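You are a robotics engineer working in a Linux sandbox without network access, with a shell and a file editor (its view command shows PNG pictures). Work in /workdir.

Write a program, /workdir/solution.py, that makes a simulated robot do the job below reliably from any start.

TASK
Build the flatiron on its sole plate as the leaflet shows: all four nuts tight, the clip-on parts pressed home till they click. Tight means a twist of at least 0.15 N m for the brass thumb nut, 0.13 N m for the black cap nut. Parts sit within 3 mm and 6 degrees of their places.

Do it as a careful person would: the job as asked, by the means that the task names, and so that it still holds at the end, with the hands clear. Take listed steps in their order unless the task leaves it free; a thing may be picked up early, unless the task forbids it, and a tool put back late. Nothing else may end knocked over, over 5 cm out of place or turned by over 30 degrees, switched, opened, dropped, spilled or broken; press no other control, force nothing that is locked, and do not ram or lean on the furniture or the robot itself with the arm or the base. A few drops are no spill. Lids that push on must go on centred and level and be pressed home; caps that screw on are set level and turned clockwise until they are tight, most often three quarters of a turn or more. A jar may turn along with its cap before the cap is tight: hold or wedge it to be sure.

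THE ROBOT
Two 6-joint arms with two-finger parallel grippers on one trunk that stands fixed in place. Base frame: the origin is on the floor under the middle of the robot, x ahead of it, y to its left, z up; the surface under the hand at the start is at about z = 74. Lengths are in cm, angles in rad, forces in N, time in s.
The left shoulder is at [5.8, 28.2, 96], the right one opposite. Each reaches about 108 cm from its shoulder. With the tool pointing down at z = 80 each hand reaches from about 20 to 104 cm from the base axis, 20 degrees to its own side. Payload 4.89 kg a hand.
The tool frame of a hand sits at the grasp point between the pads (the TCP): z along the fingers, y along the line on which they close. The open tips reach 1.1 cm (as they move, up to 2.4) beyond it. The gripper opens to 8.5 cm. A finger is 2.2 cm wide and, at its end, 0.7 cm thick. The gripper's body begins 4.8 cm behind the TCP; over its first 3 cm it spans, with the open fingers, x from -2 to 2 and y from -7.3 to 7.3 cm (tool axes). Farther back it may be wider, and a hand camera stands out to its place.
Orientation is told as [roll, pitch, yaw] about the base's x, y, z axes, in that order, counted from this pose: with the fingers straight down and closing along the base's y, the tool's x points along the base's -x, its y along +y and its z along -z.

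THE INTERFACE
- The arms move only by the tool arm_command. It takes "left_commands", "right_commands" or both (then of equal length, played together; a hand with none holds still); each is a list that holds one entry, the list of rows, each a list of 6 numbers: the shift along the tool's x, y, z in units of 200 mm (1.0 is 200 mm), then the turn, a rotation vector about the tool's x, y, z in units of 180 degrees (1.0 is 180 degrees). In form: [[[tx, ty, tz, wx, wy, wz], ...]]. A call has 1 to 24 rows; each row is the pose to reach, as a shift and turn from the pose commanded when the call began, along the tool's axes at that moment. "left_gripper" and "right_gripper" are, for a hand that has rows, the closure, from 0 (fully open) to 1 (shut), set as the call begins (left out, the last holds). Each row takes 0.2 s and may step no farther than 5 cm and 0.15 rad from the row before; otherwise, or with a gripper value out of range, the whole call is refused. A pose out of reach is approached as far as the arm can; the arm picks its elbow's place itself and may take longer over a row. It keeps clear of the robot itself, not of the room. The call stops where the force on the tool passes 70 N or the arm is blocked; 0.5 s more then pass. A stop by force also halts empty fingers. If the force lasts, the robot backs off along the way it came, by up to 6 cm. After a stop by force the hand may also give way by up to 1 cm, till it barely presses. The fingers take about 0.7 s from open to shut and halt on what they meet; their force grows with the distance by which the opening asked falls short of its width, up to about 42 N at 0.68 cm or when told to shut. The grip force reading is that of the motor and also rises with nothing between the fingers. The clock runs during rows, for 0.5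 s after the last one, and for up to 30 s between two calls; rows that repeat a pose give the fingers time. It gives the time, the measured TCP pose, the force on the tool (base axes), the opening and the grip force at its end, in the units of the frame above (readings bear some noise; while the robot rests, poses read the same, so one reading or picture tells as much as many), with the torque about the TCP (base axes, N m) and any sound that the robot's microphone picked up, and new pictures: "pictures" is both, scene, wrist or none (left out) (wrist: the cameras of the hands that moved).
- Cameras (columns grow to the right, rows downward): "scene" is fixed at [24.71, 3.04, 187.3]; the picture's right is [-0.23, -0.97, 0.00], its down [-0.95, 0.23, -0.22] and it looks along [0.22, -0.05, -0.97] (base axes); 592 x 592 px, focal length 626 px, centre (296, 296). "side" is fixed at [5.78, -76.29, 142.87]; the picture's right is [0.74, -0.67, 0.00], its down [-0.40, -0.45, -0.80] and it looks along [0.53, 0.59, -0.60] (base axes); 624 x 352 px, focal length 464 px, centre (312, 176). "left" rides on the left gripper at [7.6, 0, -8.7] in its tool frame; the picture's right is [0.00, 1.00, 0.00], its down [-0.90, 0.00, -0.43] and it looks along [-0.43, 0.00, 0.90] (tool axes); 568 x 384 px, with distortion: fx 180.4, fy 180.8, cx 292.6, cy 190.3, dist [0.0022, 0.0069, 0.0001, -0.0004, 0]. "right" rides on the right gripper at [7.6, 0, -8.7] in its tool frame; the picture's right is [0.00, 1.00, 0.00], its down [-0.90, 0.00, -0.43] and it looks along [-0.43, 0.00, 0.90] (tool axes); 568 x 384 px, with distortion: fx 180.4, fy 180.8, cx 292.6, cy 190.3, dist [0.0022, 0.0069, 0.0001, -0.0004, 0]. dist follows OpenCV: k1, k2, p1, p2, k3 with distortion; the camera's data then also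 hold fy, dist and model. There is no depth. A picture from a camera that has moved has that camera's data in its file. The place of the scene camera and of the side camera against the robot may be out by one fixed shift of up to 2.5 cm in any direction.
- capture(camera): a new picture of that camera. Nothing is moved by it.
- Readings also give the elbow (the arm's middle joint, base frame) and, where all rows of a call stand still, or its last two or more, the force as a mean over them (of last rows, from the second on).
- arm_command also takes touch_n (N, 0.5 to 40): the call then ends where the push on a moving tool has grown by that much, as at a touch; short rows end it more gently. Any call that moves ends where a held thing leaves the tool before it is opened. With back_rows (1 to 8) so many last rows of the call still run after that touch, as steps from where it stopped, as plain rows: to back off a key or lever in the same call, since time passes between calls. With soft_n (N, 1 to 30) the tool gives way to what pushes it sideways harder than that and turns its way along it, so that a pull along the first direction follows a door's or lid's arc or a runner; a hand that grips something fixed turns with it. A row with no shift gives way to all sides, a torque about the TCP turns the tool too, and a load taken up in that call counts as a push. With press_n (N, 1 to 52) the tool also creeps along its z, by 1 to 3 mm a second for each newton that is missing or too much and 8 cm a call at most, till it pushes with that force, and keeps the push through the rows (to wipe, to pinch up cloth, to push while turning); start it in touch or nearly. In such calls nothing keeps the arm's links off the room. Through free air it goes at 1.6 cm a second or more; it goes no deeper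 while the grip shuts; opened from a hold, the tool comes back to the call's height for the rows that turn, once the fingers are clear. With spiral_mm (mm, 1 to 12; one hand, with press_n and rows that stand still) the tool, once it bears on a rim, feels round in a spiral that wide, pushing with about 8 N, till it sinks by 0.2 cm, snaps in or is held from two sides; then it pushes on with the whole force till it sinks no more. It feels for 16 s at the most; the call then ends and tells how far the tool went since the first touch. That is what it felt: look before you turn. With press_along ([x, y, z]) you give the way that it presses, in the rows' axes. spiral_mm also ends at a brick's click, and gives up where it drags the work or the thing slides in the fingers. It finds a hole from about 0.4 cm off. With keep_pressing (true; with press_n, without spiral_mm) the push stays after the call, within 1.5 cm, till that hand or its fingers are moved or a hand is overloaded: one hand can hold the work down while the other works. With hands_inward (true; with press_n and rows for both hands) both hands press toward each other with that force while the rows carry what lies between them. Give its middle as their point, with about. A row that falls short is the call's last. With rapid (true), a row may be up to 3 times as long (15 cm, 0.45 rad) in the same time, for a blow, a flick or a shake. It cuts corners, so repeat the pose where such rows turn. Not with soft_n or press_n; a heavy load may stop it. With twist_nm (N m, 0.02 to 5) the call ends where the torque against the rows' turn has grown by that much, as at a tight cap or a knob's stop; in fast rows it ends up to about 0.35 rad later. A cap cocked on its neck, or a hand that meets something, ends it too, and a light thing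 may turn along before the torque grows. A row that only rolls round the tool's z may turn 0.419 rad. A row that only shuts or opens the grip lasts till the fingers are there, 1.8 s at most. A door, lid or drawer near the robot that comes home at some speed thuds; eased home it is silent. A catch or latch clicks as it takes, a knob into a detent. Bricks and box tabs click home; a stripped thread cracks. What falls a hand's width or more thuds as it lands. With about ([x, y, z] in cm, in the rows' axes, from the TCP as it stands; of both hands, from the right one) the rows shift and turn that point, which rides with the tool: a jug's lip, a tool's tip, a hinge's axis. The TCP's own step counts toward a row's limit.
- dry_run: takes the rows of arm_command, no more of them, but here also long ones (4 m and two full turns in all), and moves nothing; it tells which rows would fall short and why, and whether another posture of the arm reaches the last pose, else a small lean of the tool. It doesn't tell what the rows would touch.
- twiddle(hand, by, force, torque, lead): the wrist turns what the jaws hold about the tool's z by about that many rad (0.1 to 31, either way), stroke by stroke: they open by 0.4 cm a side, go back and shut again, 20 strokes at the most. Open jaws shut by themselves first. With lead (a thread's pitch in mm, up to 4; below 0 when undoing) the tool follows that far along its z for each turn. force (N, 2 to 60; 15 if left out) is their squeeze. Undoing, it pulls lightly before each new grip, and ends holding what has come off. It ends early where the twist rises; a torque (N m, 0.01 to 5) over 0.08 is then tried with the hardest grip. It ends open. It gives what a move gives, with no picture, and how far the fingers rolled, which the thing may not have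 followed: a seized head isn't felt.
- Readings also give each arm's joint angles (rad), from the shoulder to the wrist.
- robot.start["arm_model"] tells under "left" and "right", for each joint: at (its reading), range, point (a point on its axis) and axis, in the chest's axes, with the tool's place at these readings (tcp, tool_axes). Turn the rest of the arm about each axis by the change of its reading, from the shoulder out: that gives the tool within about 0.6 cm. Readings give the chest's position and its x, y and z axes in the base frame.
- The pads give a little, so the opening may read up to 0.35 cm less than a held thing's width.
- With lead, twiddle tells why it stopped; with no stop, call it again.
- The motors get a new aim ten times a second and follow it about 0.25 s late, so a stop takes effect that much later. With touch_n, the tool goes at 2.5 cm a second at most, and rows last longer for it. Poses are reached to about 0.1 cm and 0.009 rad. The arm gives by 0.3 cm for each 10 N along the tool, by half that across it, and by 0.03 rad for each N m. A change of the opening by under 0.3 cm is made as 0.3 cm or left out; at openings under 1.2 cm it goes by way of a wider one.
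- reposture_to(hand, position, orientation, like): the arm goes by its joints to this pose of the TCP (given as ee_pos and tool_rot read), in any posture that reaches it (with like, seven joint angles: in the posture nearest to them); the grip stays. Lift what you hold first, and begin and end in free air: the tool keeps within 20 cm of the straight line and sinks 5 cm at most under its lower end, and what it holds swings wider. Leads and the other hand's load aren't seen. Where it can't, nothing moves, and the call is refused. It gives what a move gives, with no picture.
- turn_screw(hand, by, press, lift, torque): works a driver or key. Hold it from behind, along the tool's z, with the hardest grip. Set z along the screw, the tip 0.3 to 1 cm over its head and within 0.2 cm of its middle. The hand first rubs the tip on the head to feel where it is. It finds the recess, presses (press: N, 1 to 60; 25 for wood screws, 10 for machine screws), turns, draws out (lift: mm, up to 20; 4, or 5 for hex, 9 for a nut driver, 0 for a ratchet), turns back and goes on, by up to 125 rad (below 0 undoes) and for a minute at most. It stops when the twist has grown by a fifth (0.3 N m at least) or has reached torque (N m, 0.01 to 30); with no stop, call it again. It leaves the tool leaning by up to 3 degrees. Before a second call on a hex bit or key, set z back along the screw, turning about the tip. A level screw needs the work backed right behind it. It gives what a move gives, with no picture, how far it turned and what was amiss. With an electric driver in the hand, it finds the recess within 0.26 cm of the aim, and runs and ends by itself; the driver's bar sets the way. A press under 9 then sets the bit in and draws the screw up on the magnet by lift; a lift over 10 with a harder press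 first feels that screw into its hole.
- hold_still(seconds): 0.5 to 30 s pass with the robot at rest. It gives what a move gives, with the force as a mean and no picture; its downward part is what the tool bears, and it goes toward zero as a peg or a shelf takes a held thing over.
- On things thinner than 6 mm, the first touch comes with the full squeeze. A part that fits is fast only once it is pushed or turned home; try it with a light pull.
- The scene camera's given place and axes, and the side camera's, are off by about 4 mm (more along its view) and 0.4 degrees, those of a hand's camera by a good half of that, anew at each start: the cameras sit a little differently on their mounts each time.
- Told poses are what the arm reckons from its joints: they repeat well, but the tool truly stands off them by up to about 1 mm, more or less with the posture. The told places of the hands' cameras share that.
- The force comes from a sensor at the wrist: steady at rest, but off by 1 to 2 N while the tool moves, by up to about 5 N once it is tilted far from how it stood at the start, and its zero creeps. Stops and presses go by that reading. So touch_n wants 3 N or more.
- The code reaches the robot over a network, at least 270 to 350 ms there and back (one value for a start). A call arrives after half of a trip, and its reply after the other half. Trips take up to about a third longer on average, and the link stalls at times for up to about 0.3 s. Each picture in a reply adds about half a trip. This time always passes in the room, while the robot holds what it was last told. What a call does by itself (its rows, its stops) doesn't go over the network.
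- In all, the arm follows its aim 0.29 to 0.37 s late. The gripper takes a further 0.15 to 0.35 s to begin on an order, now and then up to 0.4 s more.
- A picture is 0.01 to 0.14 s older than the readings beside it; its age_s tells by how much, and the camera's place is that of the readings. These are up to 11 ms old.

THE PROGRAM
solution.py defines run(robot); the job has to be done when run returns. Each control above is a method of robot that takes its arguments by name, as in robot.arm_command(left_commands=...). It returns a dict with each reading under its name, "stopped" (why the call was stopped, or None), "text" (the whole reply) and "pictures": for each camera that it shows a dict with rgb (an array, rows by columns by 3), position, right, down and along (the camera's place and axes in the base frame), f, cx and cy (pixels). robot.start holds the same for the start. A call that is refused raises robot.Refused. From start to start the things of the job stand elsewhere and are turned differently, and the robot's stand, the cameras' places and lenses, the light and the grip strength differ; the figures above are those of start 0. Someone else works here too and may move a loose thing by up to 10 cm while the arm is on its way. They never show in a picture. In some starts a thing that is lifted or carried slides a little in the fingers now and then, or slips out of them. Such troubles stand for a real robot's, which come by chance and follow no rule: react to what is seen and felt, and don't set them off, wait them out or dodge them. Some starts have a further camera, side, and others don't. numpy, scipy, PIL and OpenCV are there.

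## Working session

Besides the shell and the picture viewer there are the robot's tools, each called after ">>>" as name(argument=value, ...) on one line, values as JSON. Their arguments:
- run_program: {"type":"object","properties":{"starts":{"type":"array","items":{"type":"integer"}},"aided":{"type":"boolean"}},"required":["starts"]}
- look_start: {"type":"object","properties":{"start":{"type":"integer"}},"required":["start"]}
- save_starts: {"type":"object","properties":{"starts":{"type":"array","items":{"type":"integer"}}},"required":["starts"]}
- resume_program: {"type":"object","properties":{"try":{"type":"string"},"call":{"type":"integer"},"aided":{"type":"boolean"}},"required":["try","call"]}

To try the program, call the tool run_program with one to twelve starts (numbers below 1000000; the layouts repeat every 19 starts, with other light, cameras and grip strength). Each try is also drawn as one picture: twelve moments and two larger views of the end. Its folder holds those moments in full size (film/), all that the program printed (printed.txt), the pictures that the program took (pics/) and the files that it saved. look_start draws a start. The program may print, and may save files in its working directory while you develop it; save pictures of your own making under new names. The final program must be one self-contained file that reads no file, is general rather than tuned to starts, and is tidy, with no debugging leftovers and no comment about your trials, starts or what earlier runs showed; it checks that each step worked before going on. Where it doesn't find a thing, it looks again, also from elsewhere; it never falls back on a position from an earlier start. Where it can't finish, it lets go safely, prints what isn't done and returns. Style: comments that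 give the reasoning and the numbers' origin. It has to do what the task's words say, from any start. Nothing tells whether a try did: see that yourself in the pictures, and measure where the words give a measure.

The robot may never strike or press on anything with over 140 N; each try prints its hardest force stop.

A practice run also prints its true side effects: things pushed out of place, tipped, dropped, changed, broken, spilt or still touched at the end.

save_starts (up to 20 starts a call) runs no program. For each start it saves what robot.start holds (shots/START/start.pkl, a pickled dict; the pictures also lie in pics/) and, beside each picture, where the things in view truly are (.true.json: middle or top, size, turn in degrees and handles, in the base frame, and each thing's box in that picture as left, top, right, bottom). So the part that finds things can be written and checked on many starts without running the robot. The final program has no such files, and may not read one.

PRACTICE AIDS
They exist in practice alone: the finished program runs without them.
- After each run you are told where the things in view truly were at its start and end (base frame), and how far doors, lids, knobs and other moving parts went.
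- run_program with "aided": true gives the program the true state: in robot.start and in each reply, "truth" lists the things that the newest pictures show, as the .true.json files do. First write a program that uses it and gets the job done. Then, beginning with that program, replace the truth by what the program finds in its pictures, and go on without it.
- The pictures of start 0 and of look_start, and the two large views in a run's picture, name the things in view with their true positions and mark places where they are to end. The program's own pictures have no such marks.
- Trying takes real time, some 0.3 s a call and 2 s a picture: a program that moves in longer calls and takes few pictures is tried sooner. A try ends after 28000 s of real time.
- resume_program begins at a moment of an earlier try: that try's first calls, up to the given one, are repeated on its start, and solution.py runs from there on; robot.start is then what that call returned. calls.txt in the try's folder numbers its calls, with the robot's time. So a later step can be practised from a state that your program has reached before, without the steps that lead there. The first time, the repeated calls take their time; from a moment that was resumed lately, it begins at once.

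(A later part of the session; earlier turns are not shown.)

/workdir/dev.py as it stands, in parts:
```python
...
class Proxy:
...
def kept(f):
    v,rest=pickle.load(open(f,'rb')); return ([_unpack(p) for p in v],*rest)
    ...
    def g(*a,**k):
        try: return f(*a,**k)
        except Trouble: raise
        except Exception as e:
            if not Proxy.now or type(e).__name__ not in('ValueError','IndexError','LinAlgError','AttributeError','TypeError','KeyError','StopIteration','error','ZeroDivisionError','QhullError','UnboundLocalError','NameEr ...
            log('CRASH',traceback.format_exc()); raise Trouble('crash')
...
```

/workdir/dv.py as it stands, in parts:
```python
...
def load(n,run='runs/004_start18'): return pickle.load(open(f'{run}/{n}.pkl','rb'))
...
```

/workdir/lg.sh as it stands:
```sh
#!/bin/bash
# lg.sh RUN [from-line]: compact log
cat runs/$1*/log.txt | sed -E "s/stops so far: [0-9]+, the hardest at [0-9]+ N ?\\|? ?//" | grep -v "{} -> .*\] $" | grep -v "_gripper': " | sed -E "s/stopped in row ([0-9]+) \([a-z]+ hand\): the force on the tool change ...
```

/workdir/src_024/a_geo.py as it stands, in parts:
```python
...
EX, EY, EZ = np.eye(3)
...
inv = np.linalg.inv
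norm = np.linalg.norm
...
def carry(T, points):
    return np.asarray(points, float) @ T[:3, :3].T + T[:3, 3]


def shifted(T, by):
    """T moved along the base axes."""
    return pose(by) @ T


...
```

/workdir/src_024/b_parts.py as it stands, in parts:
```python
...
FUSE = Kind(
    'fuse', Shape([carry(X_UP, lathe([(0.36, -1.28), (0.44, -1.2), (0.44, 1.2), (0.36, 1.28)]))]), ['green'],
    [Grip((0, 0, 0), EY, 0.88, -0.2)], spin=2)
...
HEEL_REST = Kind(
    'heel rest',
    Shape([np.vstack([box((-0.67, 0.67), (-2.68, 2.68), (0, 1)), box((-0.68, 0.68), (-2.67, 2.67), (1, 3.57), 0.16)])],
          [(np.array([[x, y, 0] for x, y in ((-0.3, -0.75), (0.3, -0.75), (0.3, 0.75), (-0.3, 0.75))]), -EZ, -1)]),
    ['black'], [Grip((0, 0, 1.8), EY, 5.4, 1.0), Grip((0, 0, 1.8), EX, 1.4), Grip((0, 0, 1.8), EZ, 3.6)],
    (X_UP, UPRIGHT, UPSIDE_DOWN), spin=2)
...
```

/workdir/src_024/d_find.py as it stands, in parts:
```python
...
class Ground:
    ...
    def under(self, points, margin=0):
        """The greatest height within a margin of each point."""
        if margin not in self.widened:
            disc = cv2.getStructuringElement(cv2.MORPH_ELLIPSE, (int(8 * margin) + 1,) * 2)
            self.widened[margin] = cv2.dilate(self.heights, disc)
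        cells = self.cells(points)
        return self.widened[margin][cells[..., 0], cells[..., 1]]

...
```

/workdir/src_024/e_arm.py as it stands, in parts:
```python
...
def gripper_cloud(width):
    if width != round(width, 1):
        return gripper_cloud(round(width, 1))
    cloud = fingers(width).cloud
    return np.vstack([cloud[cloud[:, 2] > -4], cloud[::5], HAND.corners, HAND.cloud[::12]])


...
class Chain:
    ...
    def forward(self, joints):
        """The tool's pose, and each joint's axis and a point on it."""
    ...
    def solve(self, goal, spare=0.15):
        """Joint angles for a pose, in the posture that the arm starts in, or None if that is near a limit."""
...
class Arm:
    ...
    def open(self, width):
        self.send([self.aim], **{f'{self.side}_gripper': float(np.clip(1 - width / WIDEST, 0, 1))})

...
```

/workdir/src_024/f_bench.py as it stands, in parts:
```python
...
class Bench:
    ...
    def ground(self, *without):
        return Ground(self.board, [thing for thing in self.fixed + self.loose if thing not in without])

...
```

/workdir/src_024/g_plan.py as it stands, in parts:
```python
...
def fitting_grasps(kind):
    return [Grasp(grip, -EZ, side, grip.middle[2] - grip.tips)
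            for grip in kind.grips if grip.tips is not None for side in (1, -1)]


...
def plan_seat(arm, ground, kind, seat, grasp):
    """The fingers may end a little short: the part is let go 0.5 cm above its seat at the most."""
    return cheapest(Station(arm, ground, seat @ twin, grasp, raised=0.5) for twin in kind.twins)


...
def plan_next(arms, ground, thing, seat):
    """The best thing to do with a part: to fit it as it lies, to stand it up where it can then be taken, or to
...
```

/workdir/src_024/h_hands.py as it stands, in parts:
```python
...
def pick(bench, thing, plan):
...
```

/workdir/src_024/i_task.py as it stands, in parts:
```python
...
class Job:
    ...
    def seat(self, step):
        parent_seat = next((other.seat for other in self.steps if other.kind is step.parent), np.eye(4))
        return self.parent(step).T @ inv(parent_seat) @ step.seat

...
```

```bash
cd /workdir; ./lg.sh 024_start140 | awk '/inspect heel/{f=1} f' | grep -v survey | cut -c1-220 | head -50; ./lg.sh 024_start140 | awk '/inspect fuse/{f=1} /inspect thermostat/{f=0} f' | cut -c1-220 | head -30
```

```text
[729 2170s] inspect heel rest 0.721 was 0.751 moved 0.077 [ 82.079 -15.722  75.581] tilt 90.000
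[732 2187s] resync [-0.092  0.076 -0.31 ] 0.010 moved 0.020
[734 2190s] inspect heel rest 0.757 was 0.721 moved 0.111 [ 82.148 -15.808  75.579] tilt 90.000
[734 2190s] plan left relocate 0.653 1.303 lean [0.76, 0.81]
[738 2201s] hover heel rest 0.783 [ 0.014  0.034 -0.   ]
  [739 2204s] {'touch_n': 5.0} -> [79.98, -16.48, 81.51] w=6.79 F=[0.6, 0.9, -0.3] M=[-0.03, 0.09, -0.1] the left forearm leant on something, up to 81 N | hardest press of base, trunk or arm so far: 80 N | stops so far: 
[739 2204s] TROUBLE the fingers met something beside the heel rest
  [740 2205s] {} -> [79.98, -16.47, 81.53] w=6.79 F=[0.4, 1.1, -0.4] M=[-0.06, 0.07, -0.12] hardest press of base, trunk or arm so far: 80 N | stops so far: 1
  [742 2209s] {} -> [77.27, -16.97, 84.4] w=7.39 F=[1.6, 1.0, -0.1] M=[-0.05, 0.22, -0.11] hardest press of base, trunk or arm so far: 80 N | stops so far: 1
  [743 2212s] {} -> [53.1, 36.77, 100.29] w=7.39 F=[0.2, 2.7, 0.2] M=[-0.32, 0.08, -0.05] hardest press of base, trunk or arm so far: 80 N | stops so far: 1
  [744 2214s] {} -> [40.01, 66.02, 105.97] w=7.39 F=[0.7, 0.3, 0.4] M=[-0.04, 0.13, 0.01] hardest press of base, trunk or arm so far: 80 N | stops so far: 1
  [745 2216s] {} -> [40.01, -66.0, 106.02] w=0.0 F=[0.8, -1.0, 0.5] M=[0.09, 0.1, -0.03] hardest press of base, trunk or arm so far: 80 N | stops so far: 1
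  [746 2218s] {} -> [65.99, 25.97, 114.0] w=7.39 F=[-0.3, 0.3, -0.2] M=[-0.03, 0.0, 0.0] hardest press of base, trunk or arm so far: 80 N | stops so far: 1
  [747 2219s] {} -> [65.99, 26.02, 113.99] w=7.39 F=[0.5, 0.7, 1.0] M=[-0.1, 0.1, 0.0] hardest press of base, trunk or arm so far: 80 N | stops so far: 1
  [748 2222s] {} -> [65.89, -25.87, 113.91] w=0.0 F=[0.9, -1.4, 0.9] M=[0.15, 0.12, -0.01] hardest press of base, trunk or arm so far: 80 N | stops so far: 1
  [749 2223s] {} -> [65.88, -25.86, 113.91] w=0.0 F=[0.7, -1.2, 1.0] M=[0.12, 0.1, -0.02] hardest press of base, trunk or arm so far: 80 N | stops so far: 1
[749 2223s] resync [-0.12  0.14 -0.09] 0.005 moved 0.014
  [750 2225s] {} -> [48.02, 26.05, 113.99] w=7.39 F=[0.6, 0.3, 0.9] M=[-0.02, 0.12, 0.0] hardest press of base, trunk or arm so far: 80 N | stops so far: 1
  [751 2226s] {} -> [48.06, 26.03, 113.99] w=7.39 F=[0.9, 0.0, 1.1] M=[0.02, 0.15, 0.0] hardest press of base, trunk or arm so far: 80 N | stops so far: 1
  [752 2228s] {} -> [47.98, -26.03, 113.93] w=0.0 F=[1.3, -1.3, 0.6] M=[0.15, 0.18, -0.01] hardest press of base, trunk or arm so far: 80 N | stops so far: 1
  [753 2229s] {} -> [47.97, -26.02, 113.94] w=0.0 F=[1.1, -0.8, 0.6] M=[0.09, 0.16, 0.0] hardest press of base, trunk or arm so far: 80 N | stops so far: 1
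  [754 2232s] {} -> [39.95, -66.03, 105.96] w=0.0 F=[1.0, -1.1, 0.6] M=[0.13, 0.16, -0.02] hardest press of base, trunk or arm so far: 80 N | stops so far: 1
  [755 2234s] {} -> [63.87, 0.51, 93.86] w=7.39 F=[0.2, 1.0, 0.7] M=[-0.12, 0.05, 0.0] hardest press of base, trunk or arm so far: 80 N | stops so far: 1
  [756 2236s] {} -> [63.87, 0.53, 93.87] w=7.39 F=[0.2, 1.2, 0.9] M=[-0.15, 0.06, 0.0] hardest press of base, trunk or arm so far: 80 N | stops so far: 1
  [757 2238s] {} -> [81.93, 0.57, 93.86] w=7.39 F=[0.3, -0.1, 0.3] M=[0.05, 0.06, 0.01] hardest press of base, trunk or arm so far: 80 N | stops so far: 1
  [758 2239s] {} -> [81.91, 0.55, 93.89] w=7.39 F=[0.6, -0.3, 0.0] M=[0.07, 0.12, 0.01] hardest press of base, trunk or arm so far: 80 N | stops so far: 1
  [759 2241s] {} -> [81.91, 22.57, 93.86] w=7.39 F=[0.3, 0.5, 0.2] M=[-0.04, 0.04, 0.0] hardest press of base, trunk or arm so far: 80 N | stops so far: 1
  [760 2242s] {} -> [81.92, 22.54, 93.89] w=7.39 F=[0.5, 0.1, 0.1] M=[0.01, 0.06, 0.0] hardest press of base, trunk or arm so far: 80 N | stops so far: 1
  [761 2244s] {} -> [63.9, 22.51, 93.91] w=7.39 F=[0.5, 0.0, 0.3] M=[0.05, 0.11, 0.0] hardest press of base, trunk or arm so far: 80 N | stops so far: 1
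  [762 2246s] {} -> [63.91, 22.5, 93.88] w=7.39 F=[0.8, 0.3, 0.2] M=[0.0, 0.15, -0.01] hardest press of base, trunk or arm so far: 80 N | stops so far: 1
  [763 2249s] {} -> [40.07, 66.04, 105.95] w=7.39 F=[1.0, 0.0, -0.2] M=[0.05, 0.15, 0.0] hardest press of base, trunk or arm so far: 80 N | stops so far: 1
  [764 2251s] {} -> [63.89, -17.49, 93.91] w=0.0 F=[0.5, -1.2, 0.7] M=[0.13, 0.07, 0.0] hardest press of base, trunk or arm so far: 80 N | stops so far: 1
  [765 2253s] {} -> [63.92, -17.53, 93.89] w=0.0 F=[0.7, -1.1, 0.8] M=[0.11, 0.11, -0.01] hardest press of base, trunk or arm so far: 80 N | stops so far: 1
  [766 2255s] {} -> [81.87, -17.54, 93.84] w=0.0 F=[0.6, -1.5, 1.0] M=[0.17, 0.07, -0.01] hardest press of base, trunk or arm so far: 80 N | stops so far: 1
  [767 2256s] {} -> [81.87, -17.53, 93.83] w=0.0 F=[0.8, -1.1, 0.7] M=[0.1, 0.11, 0.01] hardest press of base, trunk or arm so far: 80 N | stops so far: 1
  [768 2258s] {} -> [81.87, -39.55, 93.88] w=0.0 F=[1.1, -0.7, 0.6] M=[0.06, 0.18, -0.02] hardest press of base, trunk or arm so far: 80 N | stops so far: 1
  [769 2259s] {} -> [81.88, -39.52, 93.91] w=0.0 F=[1.0, -0.6, 0.7] M=[0.05, 0.17, -0.01] hardest press of base, trunk or arm so far: 80 N | stops so far: 1
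  [770 2261s] {} -> [63.87, -39.54, 93.89] w=0.0 F=[1.5, -0.7, 0.7] M=[0.06, 0.22, -0.01] hardest press of base, trunk or arm so far: 80 N | stops so far: 1
  [771 2262s] {} -> [63.86, -39.52, 93.92] w=0.0 F=[1.3, -1.0, 0.6] M=[0.11, 0.19, -0.02] hardest press of base, trunk or arm so far: 80 N | stops so far: 1
  [772 2267s] {} -> [74.9, -23.25, 81.49] w=0.0 F=[0.9, -1.4, 0.6] M=[0.16, 0.14, 0.0] hardest press of base, trunk or arm so far: 80 N | stops so far: 1
  [773 2269s] {} -> [74.88, -23.26, 81.5] w=0.0 F=[1.0, -1.4, 0.9] M=[0.14, 0.15, 0.0] hardest press of base, trunk or arm so far: 80 N | stops so far: 1
  [774 2270s] {} -> [82.48, -17.84, 81.54] w=0.0 F=[1.0, -1.0, 0.9] M=[0.09, 0.13, 0.0] hardest press of base, trunk or arm so far: 80 N | stops so far: 1
  [775 2272s] {} -> [82.45, -17.84, 81.51] w=0.0 F=[0.8, -1.2, 0.7] M=[0.12, 0.11, 0.0] hardest press of base, trunk or arm so far: 80 N | stops so far: 1
  [776 2274s] {} -> [91.45, -20.11, 85.6] w=0.0 F=[0.8, -0.8, 1.2] M=[0.06, 0.12, -0.02] hardest press of base, trunk or arm so far: 80 N | stops so far: 1
  [777 2275s] {} -> [91.49, -20.13, 85.62] w=0.0 F=[0.6, -1.1, 0.7] M=[0.1, 0.07, -0.03] hardest press of base, trunk or arm so far: 80 N | stops so far: 1
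[777 2275s] inspect heel rest 0.764 was 0.774 moved 0.068 [ 82.09  -15.721  75.581] tilt 90.000
  [778 2286s] {} -> [39.94, -65.97, 105.93] w=0.0 F=[1.2, -0.4, 0.4] M=[0.01, 0.19, -0.01] hardest press of base, trunk or arm so far: 80 N | stops so far: 1
  [779 2290s] {} -> [74.08, -22.68, 83.05] w=7.39 F=[1.4, 0.3, 0.6] M=[0.0, 0.24, -0.04] hardest press of base, trunk or arm so far: 80 N | stops so far: 1
  [780 2291s] {} -> [74.09, -22.68, 83.07] w=7.39 F=[1.3, 0.2, 0.9] M=[0.02, 0.23, -0.04] hardest press of base, trunk or arm so far: 80 N | stops so far: 1
  [781 2294s] {} -> [81.61, -17.3, 81.48] w=7.39 F=[0.4, 0.0, 0.4] M=[0.04, 0.1, 0.0] hardest press of base, trunk or arm so far: 80 N | stops so far: 1
[320 983s] inspect fuse 0.911 was 0.837 moved 0.093 [55.495 -5.496 76.158] tilt 0.000
[320 983s] plan left fit 0.252 2.268 lean [0.0, 0.0]
[323 989s] hover fuse 0.879 [-0.005  0.022 -0.   ]
  [324 992s] {'touch_n': 5.0} -> [55.49, -5.58, 78.5] w=2.28 F=[0.5, -0.9, 0.5] M=[0.17, 0.07, 0.03] 
[325 994s] TROUBLE the fingers missed the fuse
[326 996s] resync [ 0.085 -0.094  0.523] 0.004 moved 0.022
[330 1005s] resync [ 0.17 -0.08  0.01] 0.003 moved 0.086
[331 1006s] resync [ 0.17 -0.08  0.01] 0.003 moved 0.000
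[333 1010s] resync [ 0.12 -0.06 -0.38] 0.005 moved 0.059
[357 1053s] survey 0.554 [65.964 -8.555] [('deck', 1.03), ('handle', 0.63), ('cover', 0.43), ('fuse', 0.81), ('thermostat', 0.71), ('cap nut', 0.76), ('cap nut', 0.69), ('dial', 1.16), ('lamp', 0.62), ('heel rest', 0.75)
[364 1078s] inspect fuse 0.870 was 0.806 moved 0.044 [55.42  -5.409 76.161] tilt 0.000
[364 1078s] plan left fit 0.375 3.266 lean [0.0, 0.0]
[367 1084s] hover fuse 0.914 [-0.004 -0.015  0.   ]
  [368 1087s] {'touch_n': 5.0} -> [55.46, -5.4, 78.35] w=2.28 F=[0.2, -0.4, 1.2] M=[0.09, 0.04, 0.05] 
[371 1093s] held fuse 0.533 0.687 shift [ 0.003 -0.001  0.058] turn [ 0.    -0.002  0.   ]
[376 1107s] parent sole plate 0.967 [67.455 -7.695 75.604] [0.041 0.011 0.005] -1.582
[378 1111s] held fuse 0.571 0.597 shift [ 0.003 -0.002  0.005] turn [ 0.    -0.003 -0.   ]
  [382 1118s] {'touch_n': 5.0} -> [65.36, -5.61, 80.15] w=0.84 F=[-0.1, 0.2, 0.8] M=[-0.01, -0.02, 0.02] TOUCH row 10
[382 1118s] lowered [0.037 0.047 0.404]
  [388 1131s] {'touch_n': 5.0} -> [65.36, -5.68, 80.61] w=0.0 F=[0.3, -0.3, 0.9] M=[0.07, 0.02, 0.05] TOUCH row 12
[388 1131s] top [ 0.032 -0.009  0.316]
  [389 1135s] {'press_n': 22, } -> [65.39, -5.73, 80.19] w=0.0 F=[-2.0, 2.9, 22.6] M=[0.1, 0.1, 0.06] heard: snap
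[390 1137s] pressed 22 [65.37 -5.74 80.24] True
[392 1140s] resync [-0.08  0.02 -0.14] 0.005 moved 0.000
```

```bash
cd /workdir; for r in 142 143 148 151; do echo "== $r"; grep -B9 -A3 "shut on nothing" runs/024_start$r/log.txt | grep "twiddle\|lowered\|pushed\|spiralled\|TROUBLE" | sed -E "s/\{'hand.*\} ->//" | cut -c1-200 | head -12; done; echo; grep -h "twiddle" runs/024*/log.txt | sed -E "s/.*-> \[[^,]*, [^,]*, ([0-9.]*)\] w=([0-9.]*).*rolled: ([0-9.]*).*/\1 \2 \3/" | awk '$3<3{printf "%s/%s/%s  ",$1,$2,$3}' | fold -w 200
```

```text
== 142
[757 2051s] lowered [ 0.056 -0.037  0.419]
      [762 2108s] twiddle  [62.58, 11.69, 82.82] w=2.81 F=[0.8, 0.0, -0.4] M=[0.0, 0.08, 0.03] fingers rolled: 12.008 | strokes: 6
      [766 2164s] twiddle  [62.55, 11.67, 82.92] w=2.84 F=[0.8, -0.3, -0.4] M=[0.04, 0.08, 0.02] fingers rolled: 12.008 | strokes: 6
      [770 2220s] twiddle  [62.6, 11.69, 82.91] w=2.84 F=[0.4, -0.8, -0.1] M=[0.11, 0.02, 0.02] fingers rolled: 12.008 | strokes: 6
      [774 2240s] twiddle  [62.52, 11.68, 82.93] w=2.81 F=[0.6, -0.8, -0.4] M=[0.11, 0.04, 0.03] fingers rolled: 1.361 | strokes: 3 | stopped: the twist at the wrist rose to the torque asked for
      [779 2270s] twiddle  [62.59, 11.65, 83.77] w=0.0 F=[0.0, -0.5, 0.7] M=[0.06, -0.04, 0.03] fingers rolled: 0.0 | strokes: 2 | stopped: the grip shut on nothing
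      [783 2276s] twiddle  [62.28, 11.44, 83.79] w=0.0 F=[0.8, -0.3, 0.0] M=[0.02, 0.09, 0.03] fingers rolled: 0.0 | strokes: 0 | stopped: the jaws are shut, and hold nothing
      [787 2283s] twiddle  [62.14, 11.41, 83.82] w=0.0 F=[0.0, -0.8, 0.0] M=[0.08, -0.07, 0.02] fingers rolled: 0.0 | strokes: 0 | stopped: the jaws are shut, and hold nothing
      [791 2289s] twiddle  [62.07, 11.38, 83.79] w=0.0 F=[0.2, -0.8, 0.0] M=[0.1, 0.03, 0.01] fingers rolled: 0.0 | strokes: 0 | stopped: the jaws are shut, and hold nothing
== 143
[235 630s] lowered [-0.027  0.017  0.406]
      [240 678s] twiddle  [67.42, -3.22, 80.01] w=3.27 F=[-0.5, 0.4, 1.2] M=[-0.08, -0.05, 0.01] fingers rolled: 12.008 | strokes: 5
      [245 729s] twiddle  [67.4, -3.27, 79.89] w=3.24 F=[-1.0, -0.4, 0.9] M=[0.06, -0.12, 0.0] fingers rolled: 12.008 | strokes: 5
      [248 779s] twiddle  [67.32, -3.26, 79.97] w=3.12 F=[0.0, -0.3, 1.7] M=[0.05, 0.02, 0.01] fingers rolled: 12.008 | strokes: 5
      [253 816s] twiddle  [67.44, -3.29, 80.45] w=0.45 F=[-0.3, -0.3, 0.9] M=[0.02, -0.06, 0.02] fingers rolled: 1.85 | strokes: 3 | stopped: the grip shut on nothing
      [257 890s] twiddle  [67.36, -3.26, 80.48] w=1.29 F=[-0.4, 0.2, 1.8] M=[-0.02, -0.03, 0.02] fingers rolled: 7.069 | strokes: 9
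      [261 956s] twiddle  [67.39, -3.24, 80.47] w=1.29 F=[-0.9, -0.3, 1.8] M=[0.06, -0.12, 0.02] fingers rolled: 9.076 | strokes: 9
== 148
[186 391s] lowered [0.019 0.033 0.389]
      [191 441s] twiddle  [62.51, -17.15, 80.06] w=3.17 F=[0.4, -1.2, 0.3] M=[0.16, 0.04, -0.01] fingers rolled: 12.008 | strokes: 5
      [196 494s] twiddle  [62.42, -17.16, 80.08] w=3.28 F=[0.0, -0.8, 0.3] M=[0.1, -0.02, 0.0] fingers rolled: 12.008 | strokes: 5
      [201 548s] twiddle  [62.41, -17.17, 80.13] w=3.28 F=[0.0, -0.6, -0.1] M=[0.09, 0.0, 0.01] fingers rolled: 12.008 | strokes: 5
      [206 585s] twiddle  [62.5, -17.12, 80.56] w=0.43 F=[-0.4, -1.2, -0.3] M=[0.16, -0.07, 0.02] fingers rolled: 1.693 | strokes: 3 | stopped: the grip shut on nothing
      [210 663s] twiddle  [62.51, -17.19, 80.6] w=1.28 F=[-0.1, -0.5, 0.3] M=[0.08, -0.02, 0.0] fingers rolled: 10.228 | strokes: 10
      [214 748s] twiddle  [62.47, -17.15, 80.62] w=1.28 F=[-0.3, -0.2, -0.1] M=[0.01, -0.04, 0.0] fingers rolled: 7.435 | strokes: 9
== 151
[191 389s] lowered [0.052 0.006 0.362]
      [196 438s] twiddle  [62.33, -12.22, 80.01] w=3.25 F=[0.3, -0.2, 0.1] M=[0.03, 0.05, -0.02] fingers rolled: 12.008 | strokes: 5
      [201 490s] twiddle  [62.42, -12.07, 79.99] w=3.25 F=[0.1, -0.1, 0.2] M=[0.0, 0.03, -0.01] fingers rolled: 12.008 | strokes: 5
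      [206 542s] twiddle  [62.36, -12.01, 79.99] w=3.28 F=[0.1, 0.0, 0.1] M=[0.01, 0.02, -0.02] fingers rolled: 12.008 | strokes: 5
      [211 568s] twiddle  [62.43, -12.08, 80.14] w=3.13 F=[0.3, 0.1, 0.1] M=[0.0, 0.07, -0.02] fingers rolled: 2.025 | strokes: 3 | stopped: the twist at the wrist rose to the torque asked for
      [215 590s] twiddle  [62.46, -12.11, 80.48] w=0.43 F=[0.4, -0.5, 0.4] M=[0.08, 0.04, 0.0] fingers rolled: 0.0 | strokes: 1 | stopped: the grip shut on nothing
      [219 660s] twiddle  [62.39, -12.14, 80.58] w=1.28 F=[-0.1, 0.0, 0.2] M=[0.01, 0.01, -0.01] fingers rolled: 7.522 | strokes: 9
      [223 733s] twiddle  [62.38, -12.09, 80.56] w=1.28 F=[0.1, 0.0, -0.3] M=[0.01, 0.03, -0.02] fingers rolled: 7.54 | strokes: 9

80.11/3.24/0.332  80.14/3.24/2.059  80.13/3.24/0.14  82.94/2.81/1.379  82.97/2.88/0.0  82.94/2.81/1.763  82.96/2.83/0.0  80.28/3.26/1.885  80.31/3.17/0.017  80.09/3.23/2.112  80.09/3.23/0.0  80.08/3.2
4/1.972  80.18/3.24/0.279  80.09/3.24/2.059  80.12/3.12/0.0  82.98/2.88/1.676  82.93/2.83/0.0  82.81/2.83/1.868  82.89/2.81/0.0  80.1/3.24/1.937  80.05/3.33/0.332  80.14/3.24/2.007  80.15/3.24/0.0  82
.84/2.79/1.379  82.86/2.79/0.0  82.87/2.79/1.78  82.87/2.88/0.0  80.15/3.28/1.71  80.14/3.12/0.0  80.07/3.25/2.461  80.18/3.25/0.349  82.92/2.81/1.361  82.91/2.81/0.017  82.93/2.81/1.361  83.77/0.0/0.
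0  83.79/0.0/0.0  83.82/0.0/0.0  83.79/0.0/0.0  83.79/0.0/0.0  83.8/0.0/0.0  82.97/2.81/0.017  82.89/2.81/0.0  80.16/3.24/2.007  80.2/3.24/0.297  80.45/0.45/1.85  80.12/3.12/0.0  80.15/3.12/0.017  82.
91/2.79/1.344  82.93/2.88/0.0  82.92/2.85/1.815  82.91/2.88/0.0  80.1/3.24/1.798  80.2/3.12/0.017  80.13/3.24/2.635  80.14/3.24/0.0  82.92/2.8/1.361  83.3/2.88/0.0  82.94/2.88/1.588  82.95/2.8/0.0  80
.19/3.36/1.937  80.11/3.16/0.0  80.09/3.36/2.042  80.12/3.16/0.0  82.96/2.81/1.379  83.02/2.93/0.14  82.88/2.84/1.745  82.85/2.87/0.0  80.14/3.12/1.955  80.04/3.24/0.262  80.16/3.24/1.885  80.17/3.24/
0.279  82.9/2.88/1.763  82.96/2.79/0.0  82.93/2.85/1.763  82.92/2.88/0.192  80.56/0.43/1.693  80.23/3.17/0.0  80.1/3.24/0.122  80.16/3.24/1.972  80.14/3.24/0.0  82.89/2.84/1.745  82.91/2.81/0.0  82.99
/2.84/1.344  82.89/2.84/0.0  80.14/3.23/2.077  80.12/3.19/0.0  80.09/3.12/2.007  80.12/3.23/0.279  82.89/2.81/2.339  82.96/2.89/0.0  82.9/2.74/1.815  83.29/2.77/0.0  80.14/3.13/2.025  80.48/0.43/0.0  
```

```bash
cd /workdir; ./lg.sh 024_start142 | awk '/inspect fuse/{f=1} /inspect thermostat/{f=0} f' | grep -v "survey\|resync" | cut -c1-200 | head -44; grep -A3 "hover fuse" runs/024_start1{37,40,42}/log.txt | grep "_gripper" | cut -c1-200 | head -24
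```

```text
[400 1175s] inspect fuse 0.864 was 0.854 moved 0.107 [50.48   9.509 76.178] tilt 0.000
[400 1175s] plan left fit 0.218 1.228 lean [0.0, 0.0]
[403 1181s] hover fuse 0.915 [ 0.023 -0.029 -0.   ]
  [404 1184s] {'touch_n': 5.0} -> [50.44, 9.56, 78.44] w=2.28 F=[0.0, -1.1, -0.6] M=[0.14, -0.01, -0.01] 
[407 1189s] held fuse 0.586 0.590 shift [ 0.003 -0.    -0.007] turn [ 0.    -0.003 -0.   ]
[411 1196s] parent sole plate 0.960 [62.514  7.21  75.619] [ 0.025 -0.051 -0.035] -1.561
  [412 1198s] {} -> [60.3, 9.28, 83.13] w=0.0 F=[0.1, -0.8, -0.7] M=[0.1, -0.01, -0.01] heard: thud | stopped in row 6 (left hand): the held thing left the tool; the commanded pose is now the measured
[412 1198s] TROUBLE the fuse slipped out of the fingers
[448 1272s] PLACED fuse 0.259 0.259 [0.012 0.03  0.   ] 0.014 other [0.011 0.029 0.008]
[454 1282s] inspect fuse 0.828 was 0.782 moved 0.034 [61.924  7.63  77.673] tilt 9.594
[454 1282s] plan left relocate 0.191 0.448 lean [0.17, 0.0]
[457 1289s] hover fuse 0.886 [ 0.01  -0.009 -0.   ]
  [458 1292s] {'touch_n': 5.0} -> [62.03, 7.22, 80.05] w=2.28 F=[-0.5, -1.0, -0.6] M=[0.17, -0.09, -0.03] 
[459 1294s] TROUBLE the fingers missed the fuse
[497 1373s] inspect fuse 0.733 was 0.763 moved 0.060 [62.349  7.702 77.729] tilt 0.000
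[497 1373s] plan left relocate 0.424 0.590 lean [0.0, 0.0]
[500 1380s] hover fuse 0.813 [ 0.01  -0.002  0.   ]
  [501 1383s] {'touch_n': 5.0} -> [62.34, 7.74, 80.18] w=2.28 F=[0.3, -1.4, -0.7] M=[0.21, 0.04, -0.01] 
  [503 1386s] {} -> [62.31, 7.73, 81.47] w=0.0 F=[0.3, -1.3, -1.5] M=[0.18, 0.03, -0.03] stopped in row 4 (left hand): the held thing left the tool; the commanded pose is now the measured one
[503 1386s] TROUBLE the fuse slipped out of the fingers
[542 1466s] inspect fuse 0.735 was 0.719 moved 0.177 [62.677  7.627 77.811] tilt 0.000
[542 1466s] plan left fit 0.411 2.231 lean [0.0, 0.0]
[545 1472s] hover fuse 0.816 [ 0.02   0.065 -0.   ]
  [546 1475s] {'touch_n': 5.0} -> [62.7, 7.62, 80.03] w=2.28 F=[0.4, -1.4, -0.5] M=[0.19, 0.04, 0.0] 
[549 1480s] held fuse 0.211 0.421 shift [-0.001 -0.001  0.302] turn [ 0.  0. -0.]
[554 1494s] parent sole plate 0.998 [62.513  7.218 75.655] [ 0.057 -0.125  0.055] -1.562
[556 1498s] held fuse 0.428 0.512 shift [0.008 0.001 0.051] turn [-0.    -0.105  0.   ]
  [558 1503s] {'touch_n': 5.0} -> [60.38, 8.98, 80.28] w=0.88 F=[0.7, -1.8, -1.9] M=[0.19, -0.04, -0.01] TOUCH row 11
[558 1503s] lowered [ 0.045 -0.023  0.225]
  [564 1515s] {'touch_n': 5.0} -> [60.37, 9.2, 80.66] w=0.0 F=[0.9, -1.3, -0.1] M=[0.15, 0.1, -0.01] TOUCH row 12
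[564 1515s] top [0.026 0.002 0.316]
  [565 1519s] {'press_n': 22, } -> [60.5, 9.18, 80.19] w=0.0 F=[-2.0, -1.0, 21.4] M=[0.25, 0.05, -0.02] heard: snap
[566 1520s] pressed 22 [60.42  9.19 80.22] True
runs/024_start137/log.txt-      [333 992s] arm_command {'left_gripper': 1.0} -> [55.47, -10.54, 78.54] w=0.9 F=[-0.8, -0.5, 2.3] M=[0.06, -0.09, -0.01] 
runs/024_start137/log.txt-      [352 1060s] arm_command {'right_gripper': 1.0} -> [54.71, -14.3, 77.54] w=0.9 F=[0.7, 0.8, -0.1] M=[-0.11, 0.11, 0.01] 
runs/024_start137/log.txt-      [370 1124s] arm_command {'right_gripper': 1.0} -> [56.91, -16.3, 77.5] w=0.9 F=[-0.2, 0.2, -0.6] M=[-0.03, -0.02, 0.02] 
runs/024_start137/log.txt-      [388 1187s] arm_command {'right_gripper': 1.0} -> [56.84, -20.04, 77.53] w=0.9 F=[0.3, -0.2, -0.6] M=[0.01, 0.05, 0.0] 
runs/024_start137/log.txt-      [406 1250s] arm_command {'right_gripper': 1.0} -> [58.88, -22.2, 77.52] w=0.9 F=[-0.2, -0.1, 0.6] M=[0.01, -0.01, 0.0] 
runs/024_start137/log.txt-      [424 1312s] arm_command {'right_gripper': 1.0} -> [54.89, -22.11, 77.53] w=0.9 F=[-0.4, -0.3, 0.4] M=[0.04, -0.04, 0.01] 
runs/024_start137/log.txt-      [473 1446s] arm_command {'right_gripper': 1.0} -> [58.91, -22.29, 78.07] w=0.0 F=[-0.4, -0.6, 9.8] M=[-0.01, -0.05, 0.0] 
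runs/024_start137/log.txt-      [515 1571s] arm_command {'right_gripper': 1.0} -> [59.56, -22.04, 77.81] w=0.9 F=[0.3, 0.4, 0.3] M=[-0.06, 0.08, 0.03] 
runs/024_start137/log.txt-      [533 1633s] arm_command {'right_gripper': 1.0} -> [55.07, -22.28, 77.59] w=0.9 F=[-0.2, 0.3, 0.7] M=[-0.07, 0.0, -0.01] 
runs/024_start137/log.txt-      [551 1696s] arm_command {'right_gripper': 1.0} -> [54.96, -18.29, 77.46] w=0.9 F=[0.0, 0.8, -0.2] M=[-0.13, 0.01, 0.02] 
runs/024_start137/log.txt-      [569 1760s] arm_command {'right_gripper': 1.0} -> [54.85, -22.38, 77.52] w=0.9 F=[0.3, 0.6, -0.4] M=[-0.08, 0.07, 0.0] 
runs/024_start137/log.txt-      [587 1822s] arm_command {'right_gripper': 1.0} -> [54.79, -18.36, 77.6] w=0.9 F=[-0.2, 1.0, -0.1] M=[-0.16, -0.01, 0.0] 
runs/024_start137/log.txt-      [605 1884s] arm_command {'right_gripper': 1.0} -> [54.82, -22.36, 77.57] w=0.9 F=[-0.2, 0.3, -0.7] M=[-0.04, -0.01, 0.0] 
runs/024_start137/log.txt-      [654 2016s] arm_command {'right_gripper': 1.0} -> [54.93, -18.26, 77.54] w=0.9 F=[0.0, 0.2, -0.3] M=[-0.04, 0.0, 0.01] 
runs/024_start137/log.txt-      [672 2078s] arm_command {'right_gripper': 1.0} -> [56.96, -20.66, 77.53] w=0.9 F=[0.2, 0.2, -0.1] M=[-0.03, 0.04, 0.01] 
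runs/024_start137/log.txt-      [690 2141s] arm_command {'right_gripper': 1.0} -> [57.18, -24.63, 77.52] w=0.9 F=[-0.3, 0.5, -0.4] M=[-0.08, -0.01, 0.0] 
runs/024_start137/log.txt-      [708 2205s] arm_command {'right_gripper': 1.0} -> [53.13, -24.72, 77.56] w=0.9 F=[0.4, 0.2, -0.6] M=[-0.06, 0.07, 0.01] 
runs/024_start137/log.txt-      [726 2268s] arm_command {'right_gripper': 1.0} -> [57.1, -24.55, 77.51] w=0.9 F=[-0.2, 0.6, -0.8] M=[-0.1, 0.0, 0.01] 
runs/024_start137/log.txt-      [744 2330s] arm_command {'right_gripper': 1.0} -> [52.87, -24.54, 77.51] w=0.9 F=[-0.5, 0.3, -1.0] M=[-0.06, -0.04, 0.0] 
runs/024_start137/log.txt-      [794 2467s] arm_command {'right_gripper': 1.0} -> [54.9, -20.71, 77.54] w=0.9 F=[-0.2, 0.6, -0.1] M=[-0.13, 0.0, -0.01] 
runs/024_start137/log.txt-      [812 2529s] arm_command {'right_gripper': 1.0} -> [54.92, -16.69, 77.52] w=0.9 F=[0.0, 0.5, -0.3] M=[-0.1, 0.03, -0.01] 
runs/024_start137/log.txt-      [830 2592s] arm_command {'right_gripper': 1.0} -> [56.9, -20.76, 77.52] w=0.9 F=[-0.5, 1.0, -0.6] M=[-0.17, -0.06, 0.0] 
runs/024_start137/log.txt-      [848 2653s] arm_command {'right_gripper': 1.0} -> [54.95, -16.71, 77.54] w=0.9 F=[-0.4, 0.8, -0.5] M=[-0.14, -0.03, 0.01] 
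runs/024_start140/log.txt-      [325 994s] arm_command {'left_gripper': 1.0} -> [55.58, -5.6, 78.9] w=0.0 F=[0.0, -0.2, 10.9] M=[0.02, 0.04, 0.03] 
```

```bash
cd /workdir; grep -h "leant" runs/02[0-4]*/log.txt | cut -c1-330 | head -8; grep -l leant runs/02*/log.txt; grep "\] plan" runs/024_start140/log.txt | tail -6; cat > t51.py <<'EOF'
from dev import *
def last(run,n=9999):
    f=[f for f in sorted(glob.glob(f'runs/{run}/c*_*.pkl')) if int(f.split('/')[-1][1:5])<=n and 'lined' not in f][-1]; print(f); return pickle.load(open(f,'rb'))[0]
if __name__=='__main__':
    j=last('024_start137',330); b=j.bench; st=[s for s in j.steps if not s.done][0]; seat=j.seat(st); g=b.ground()
    print([(t.kind.name,t.T[:3,3]) for t in b.built],seat[:3,3])
    for arm in b.arms:
        for gr in fitting_grasps(FUSE):
            P=shifted(seat@gr.T,.5*EZ); c=carry(P,gripper_cloud(1.48)); d=g.under(c)-c[:,2]; print(arm.side,d.max(),carry(inv(seat),c[d.argmax()]),plan_seat(arm,g,FUSE,seat,gr))
    j=last('024_start140',735); b=j.bench; st=[s for s in j.steps if not s.done][0]; th=[t for t in b.loose if t.kind is HEEL_REST][0]
    th.T=kept(glob.glob('runs/024_start140/k0734*')[0])[1].T; g=b.ground(th); t0=time.time()
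    p=plan_next(b.arms,g,th,j.seat(st)); print(time.time()-t0,p.arm.side,p.pick.tool[:3,3],p.pick.tool[:3,2])
    v=kept(glob.glob('runs/024_start140/k0738*')[0])[0][0]; T=v.tool.copy(); T[:3,3]=(79.98,-16.48,81.51); print(v.tool[:3,3],v.tool[:3,2])
    q=b.left.chain.solve(T,0); _,ax,P=b.left.chain.forward(q); print(q,P,ax,sep='\n')
    allc=np.vstack([t.cloud for t in b.fixed]); names=np.concatenate([[t.kind.name]*len(t.cloud) for t in b.fixed])
    for a,c in ((2,3),(3,4),(4,5)):
        s=np.linspace(P[a],P[c],30); D=norm(s[:,None]-allc,axis=2); i,k=np.unravel_index(D.argmin(),D.shape); print(a,c,D.min(),i,names[k],allc[k],s[i])
    print(b.leaflet.T[:3,3])
EOF
python t51.py
```

```text
      [247 638s] arm_command {'left_gripper': 0.02117647058823524} -> [25.75, -24.61, 84.09] w=8.32 F=[0.5, 1.3, -2.8] M=[-0.03, -0.09, -0.08] the right upper arm leant on something, up to 5 N
      [739 2204s] arm_command {'touch_n': 5.0} -> [79.98, -16.48, 81.51] w=6.79 F=[0.6, 0.9, -0.3] M=[-0.03, 0.09, -0.1] the left forearm leant on something, up to 81 N | hardest press of base, trunk or arm so far: 80 N | stops so far: 1 | stopped in row 5 (left hand): the arm was blocked (forearm on something outside); the comm
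      [785 2306s] arm_command {} -> [79.24, -16.37, 79.89] w=6.79 F=[0.3, 1.1, 0.4] M=[-0.07, 0.14, -0.12] the left forearm leant on something, up to 5 N | hardest press of base, trunk or arm so far: 80 N | stops so far: 1
      [786 2307s] arm_command {} -> [79.23, -16.38, 79.88] w=6.79 F=[0.7, 1.0, 0.3] M=[-0.06, 0.16, -0.1] the left forearm leant on something, up to 6 N | hardest press of base, trunk or arm so far: 80 N | stops so far: 1
      [787 2310s] arm_command {'touch_n': 5.0} -> [79.88, -16.68, 81.47] w=6.79 F=[1.5, 1.0, -0.5] M=[-0.03, 0.16, -0.11] the left forearm leant on something, up to 80 N | hardest press of base, trunk or arm so far: 80 N | stops so far: 2 | stopped in row 6 (left hand): the arm was blocked (forearm on something outside); the com
      [836 2420s] arm_command {'touch_n': 5.0} -> [80.13, -16.48, 81.52] w=6.79 F=[1.6, 0.9, -0.2] M=[-0.04, 0.2, -0.09] the left forearm leant on something, up to 81 N | hardest press of base, trunk or arm so far: 80 N | stops so far: 3 | stopped in row 6 (left hand): the arm was blocked (forearm on something outside); the comm
      [882 2522s] arm_command {} -> [79.08, -16.41, 79.86] w=6.79 F=[0.9, 1.1, -0.4] M=[-0.05, 0.11, -0.1] the left forearm leant on something, up to 10 N | hardest press of base, trunk or arm so far: 80 N | stops so far: 3
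      [883 2523s] arm_command {} -> [79.07, -16.42, 79.86] w=6.79 F=[0.7, 1.0, 0.0] M=[-0.05, 0.13, -0.09] the left forearm leant on something, up to 10 N | hardest press of base, trunk or arm so far: 80 N | stops so far: 3
runs/021_start116/log.txt
runs/024_start140/log.txt
[734 2190s] plan left relocate 0.653 1.303 lean [0.76, 0.81]
[782 2295s] plan left relocate 6.653 1.302 lean [0.76, 0.81]
[831 2404s] plan left relocate 12.653 1.301 lean [0.76, 0.81]
[879 2510s] plan left relocate 18.653 1.298 lean [0.76, 0.81]
[927 2616s] plan left relocate 24.653 1.298 lean [0.76, 0.81]
[975 2722s] plan left relocate 30.653 1.302 lean [0.76, 0.81]
runs/024_start137/c0321_placed.pkl
[('sole plate', array([ 67.361, -12.752,  75.501])), ('heating element', array([ 67.404, -12.709,  75.677])), ('insulating plate', array([ 67.384, -12.707,  76.071])), ('pressure plate', array([ 67.377, -12.771,  76.455])), ('brass nut', array([ 67.493, -17.243,  77.1  ])), ('brass nut', array([67.421, -8.359, 76.981])), ('terminal block', array([67.373, -6.152, 76.901]))] [ 65.215 -10.748  77.341]
left 0.01138825082064443 [ 0.55  -0.75   0.302] None
left 0.01138825082064443 [ 0.55  -0.75   0.302] None
right 0.01138825082064443 [ 0.55  -0.75   0.302] None
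right 0.01138825082064443 [ 0.55  -0.75   0.302] None
runs/024_start140/c0722_placed.pkl
3.115448474884033 left [ 81.606 -15.911  77.23 ] [ 0.677  0.129 -0.724]
[ 79.23 -16.33  79.79] [ 0.675  0.125 -0.728]
[ 0.658  1.203  0.829  2.593  2.108 -2.449]
[[  5.99   42.     95.99 ]
 [ -2.449  31.082  95.99 ]
 [ 36.947  17.194 111.264]
 [ 64.715  -4.271  93.798]
 [ 56.947 -14.321  93.798]
 [ 70.388 -18.247  91.851]]
[[ 0.     0.    -1.   ]
 [ 0.612  0.791  0.   ]
 [ 0.612  0.791  0.   ]
 [-0.612 -0.791  0.   ]
 [ 0.67  -0.518  0.532]
 [-0.675 -0.125  0.728]]
2 3 8.282663449655553 29 handle [66.561 -4.341 85.724] [64.715 -4.271 93.798]
3 4 8.282663449655553 0 handle [66.561 -4.341 85.724] [64.715 -4.271 93.798]
4 5 6.414253206415309 23 lamp [ 67.555 -14.653  86.474] [ 67.607 -17.435  92.254]
[91.841 -2.376 74.   ]
```

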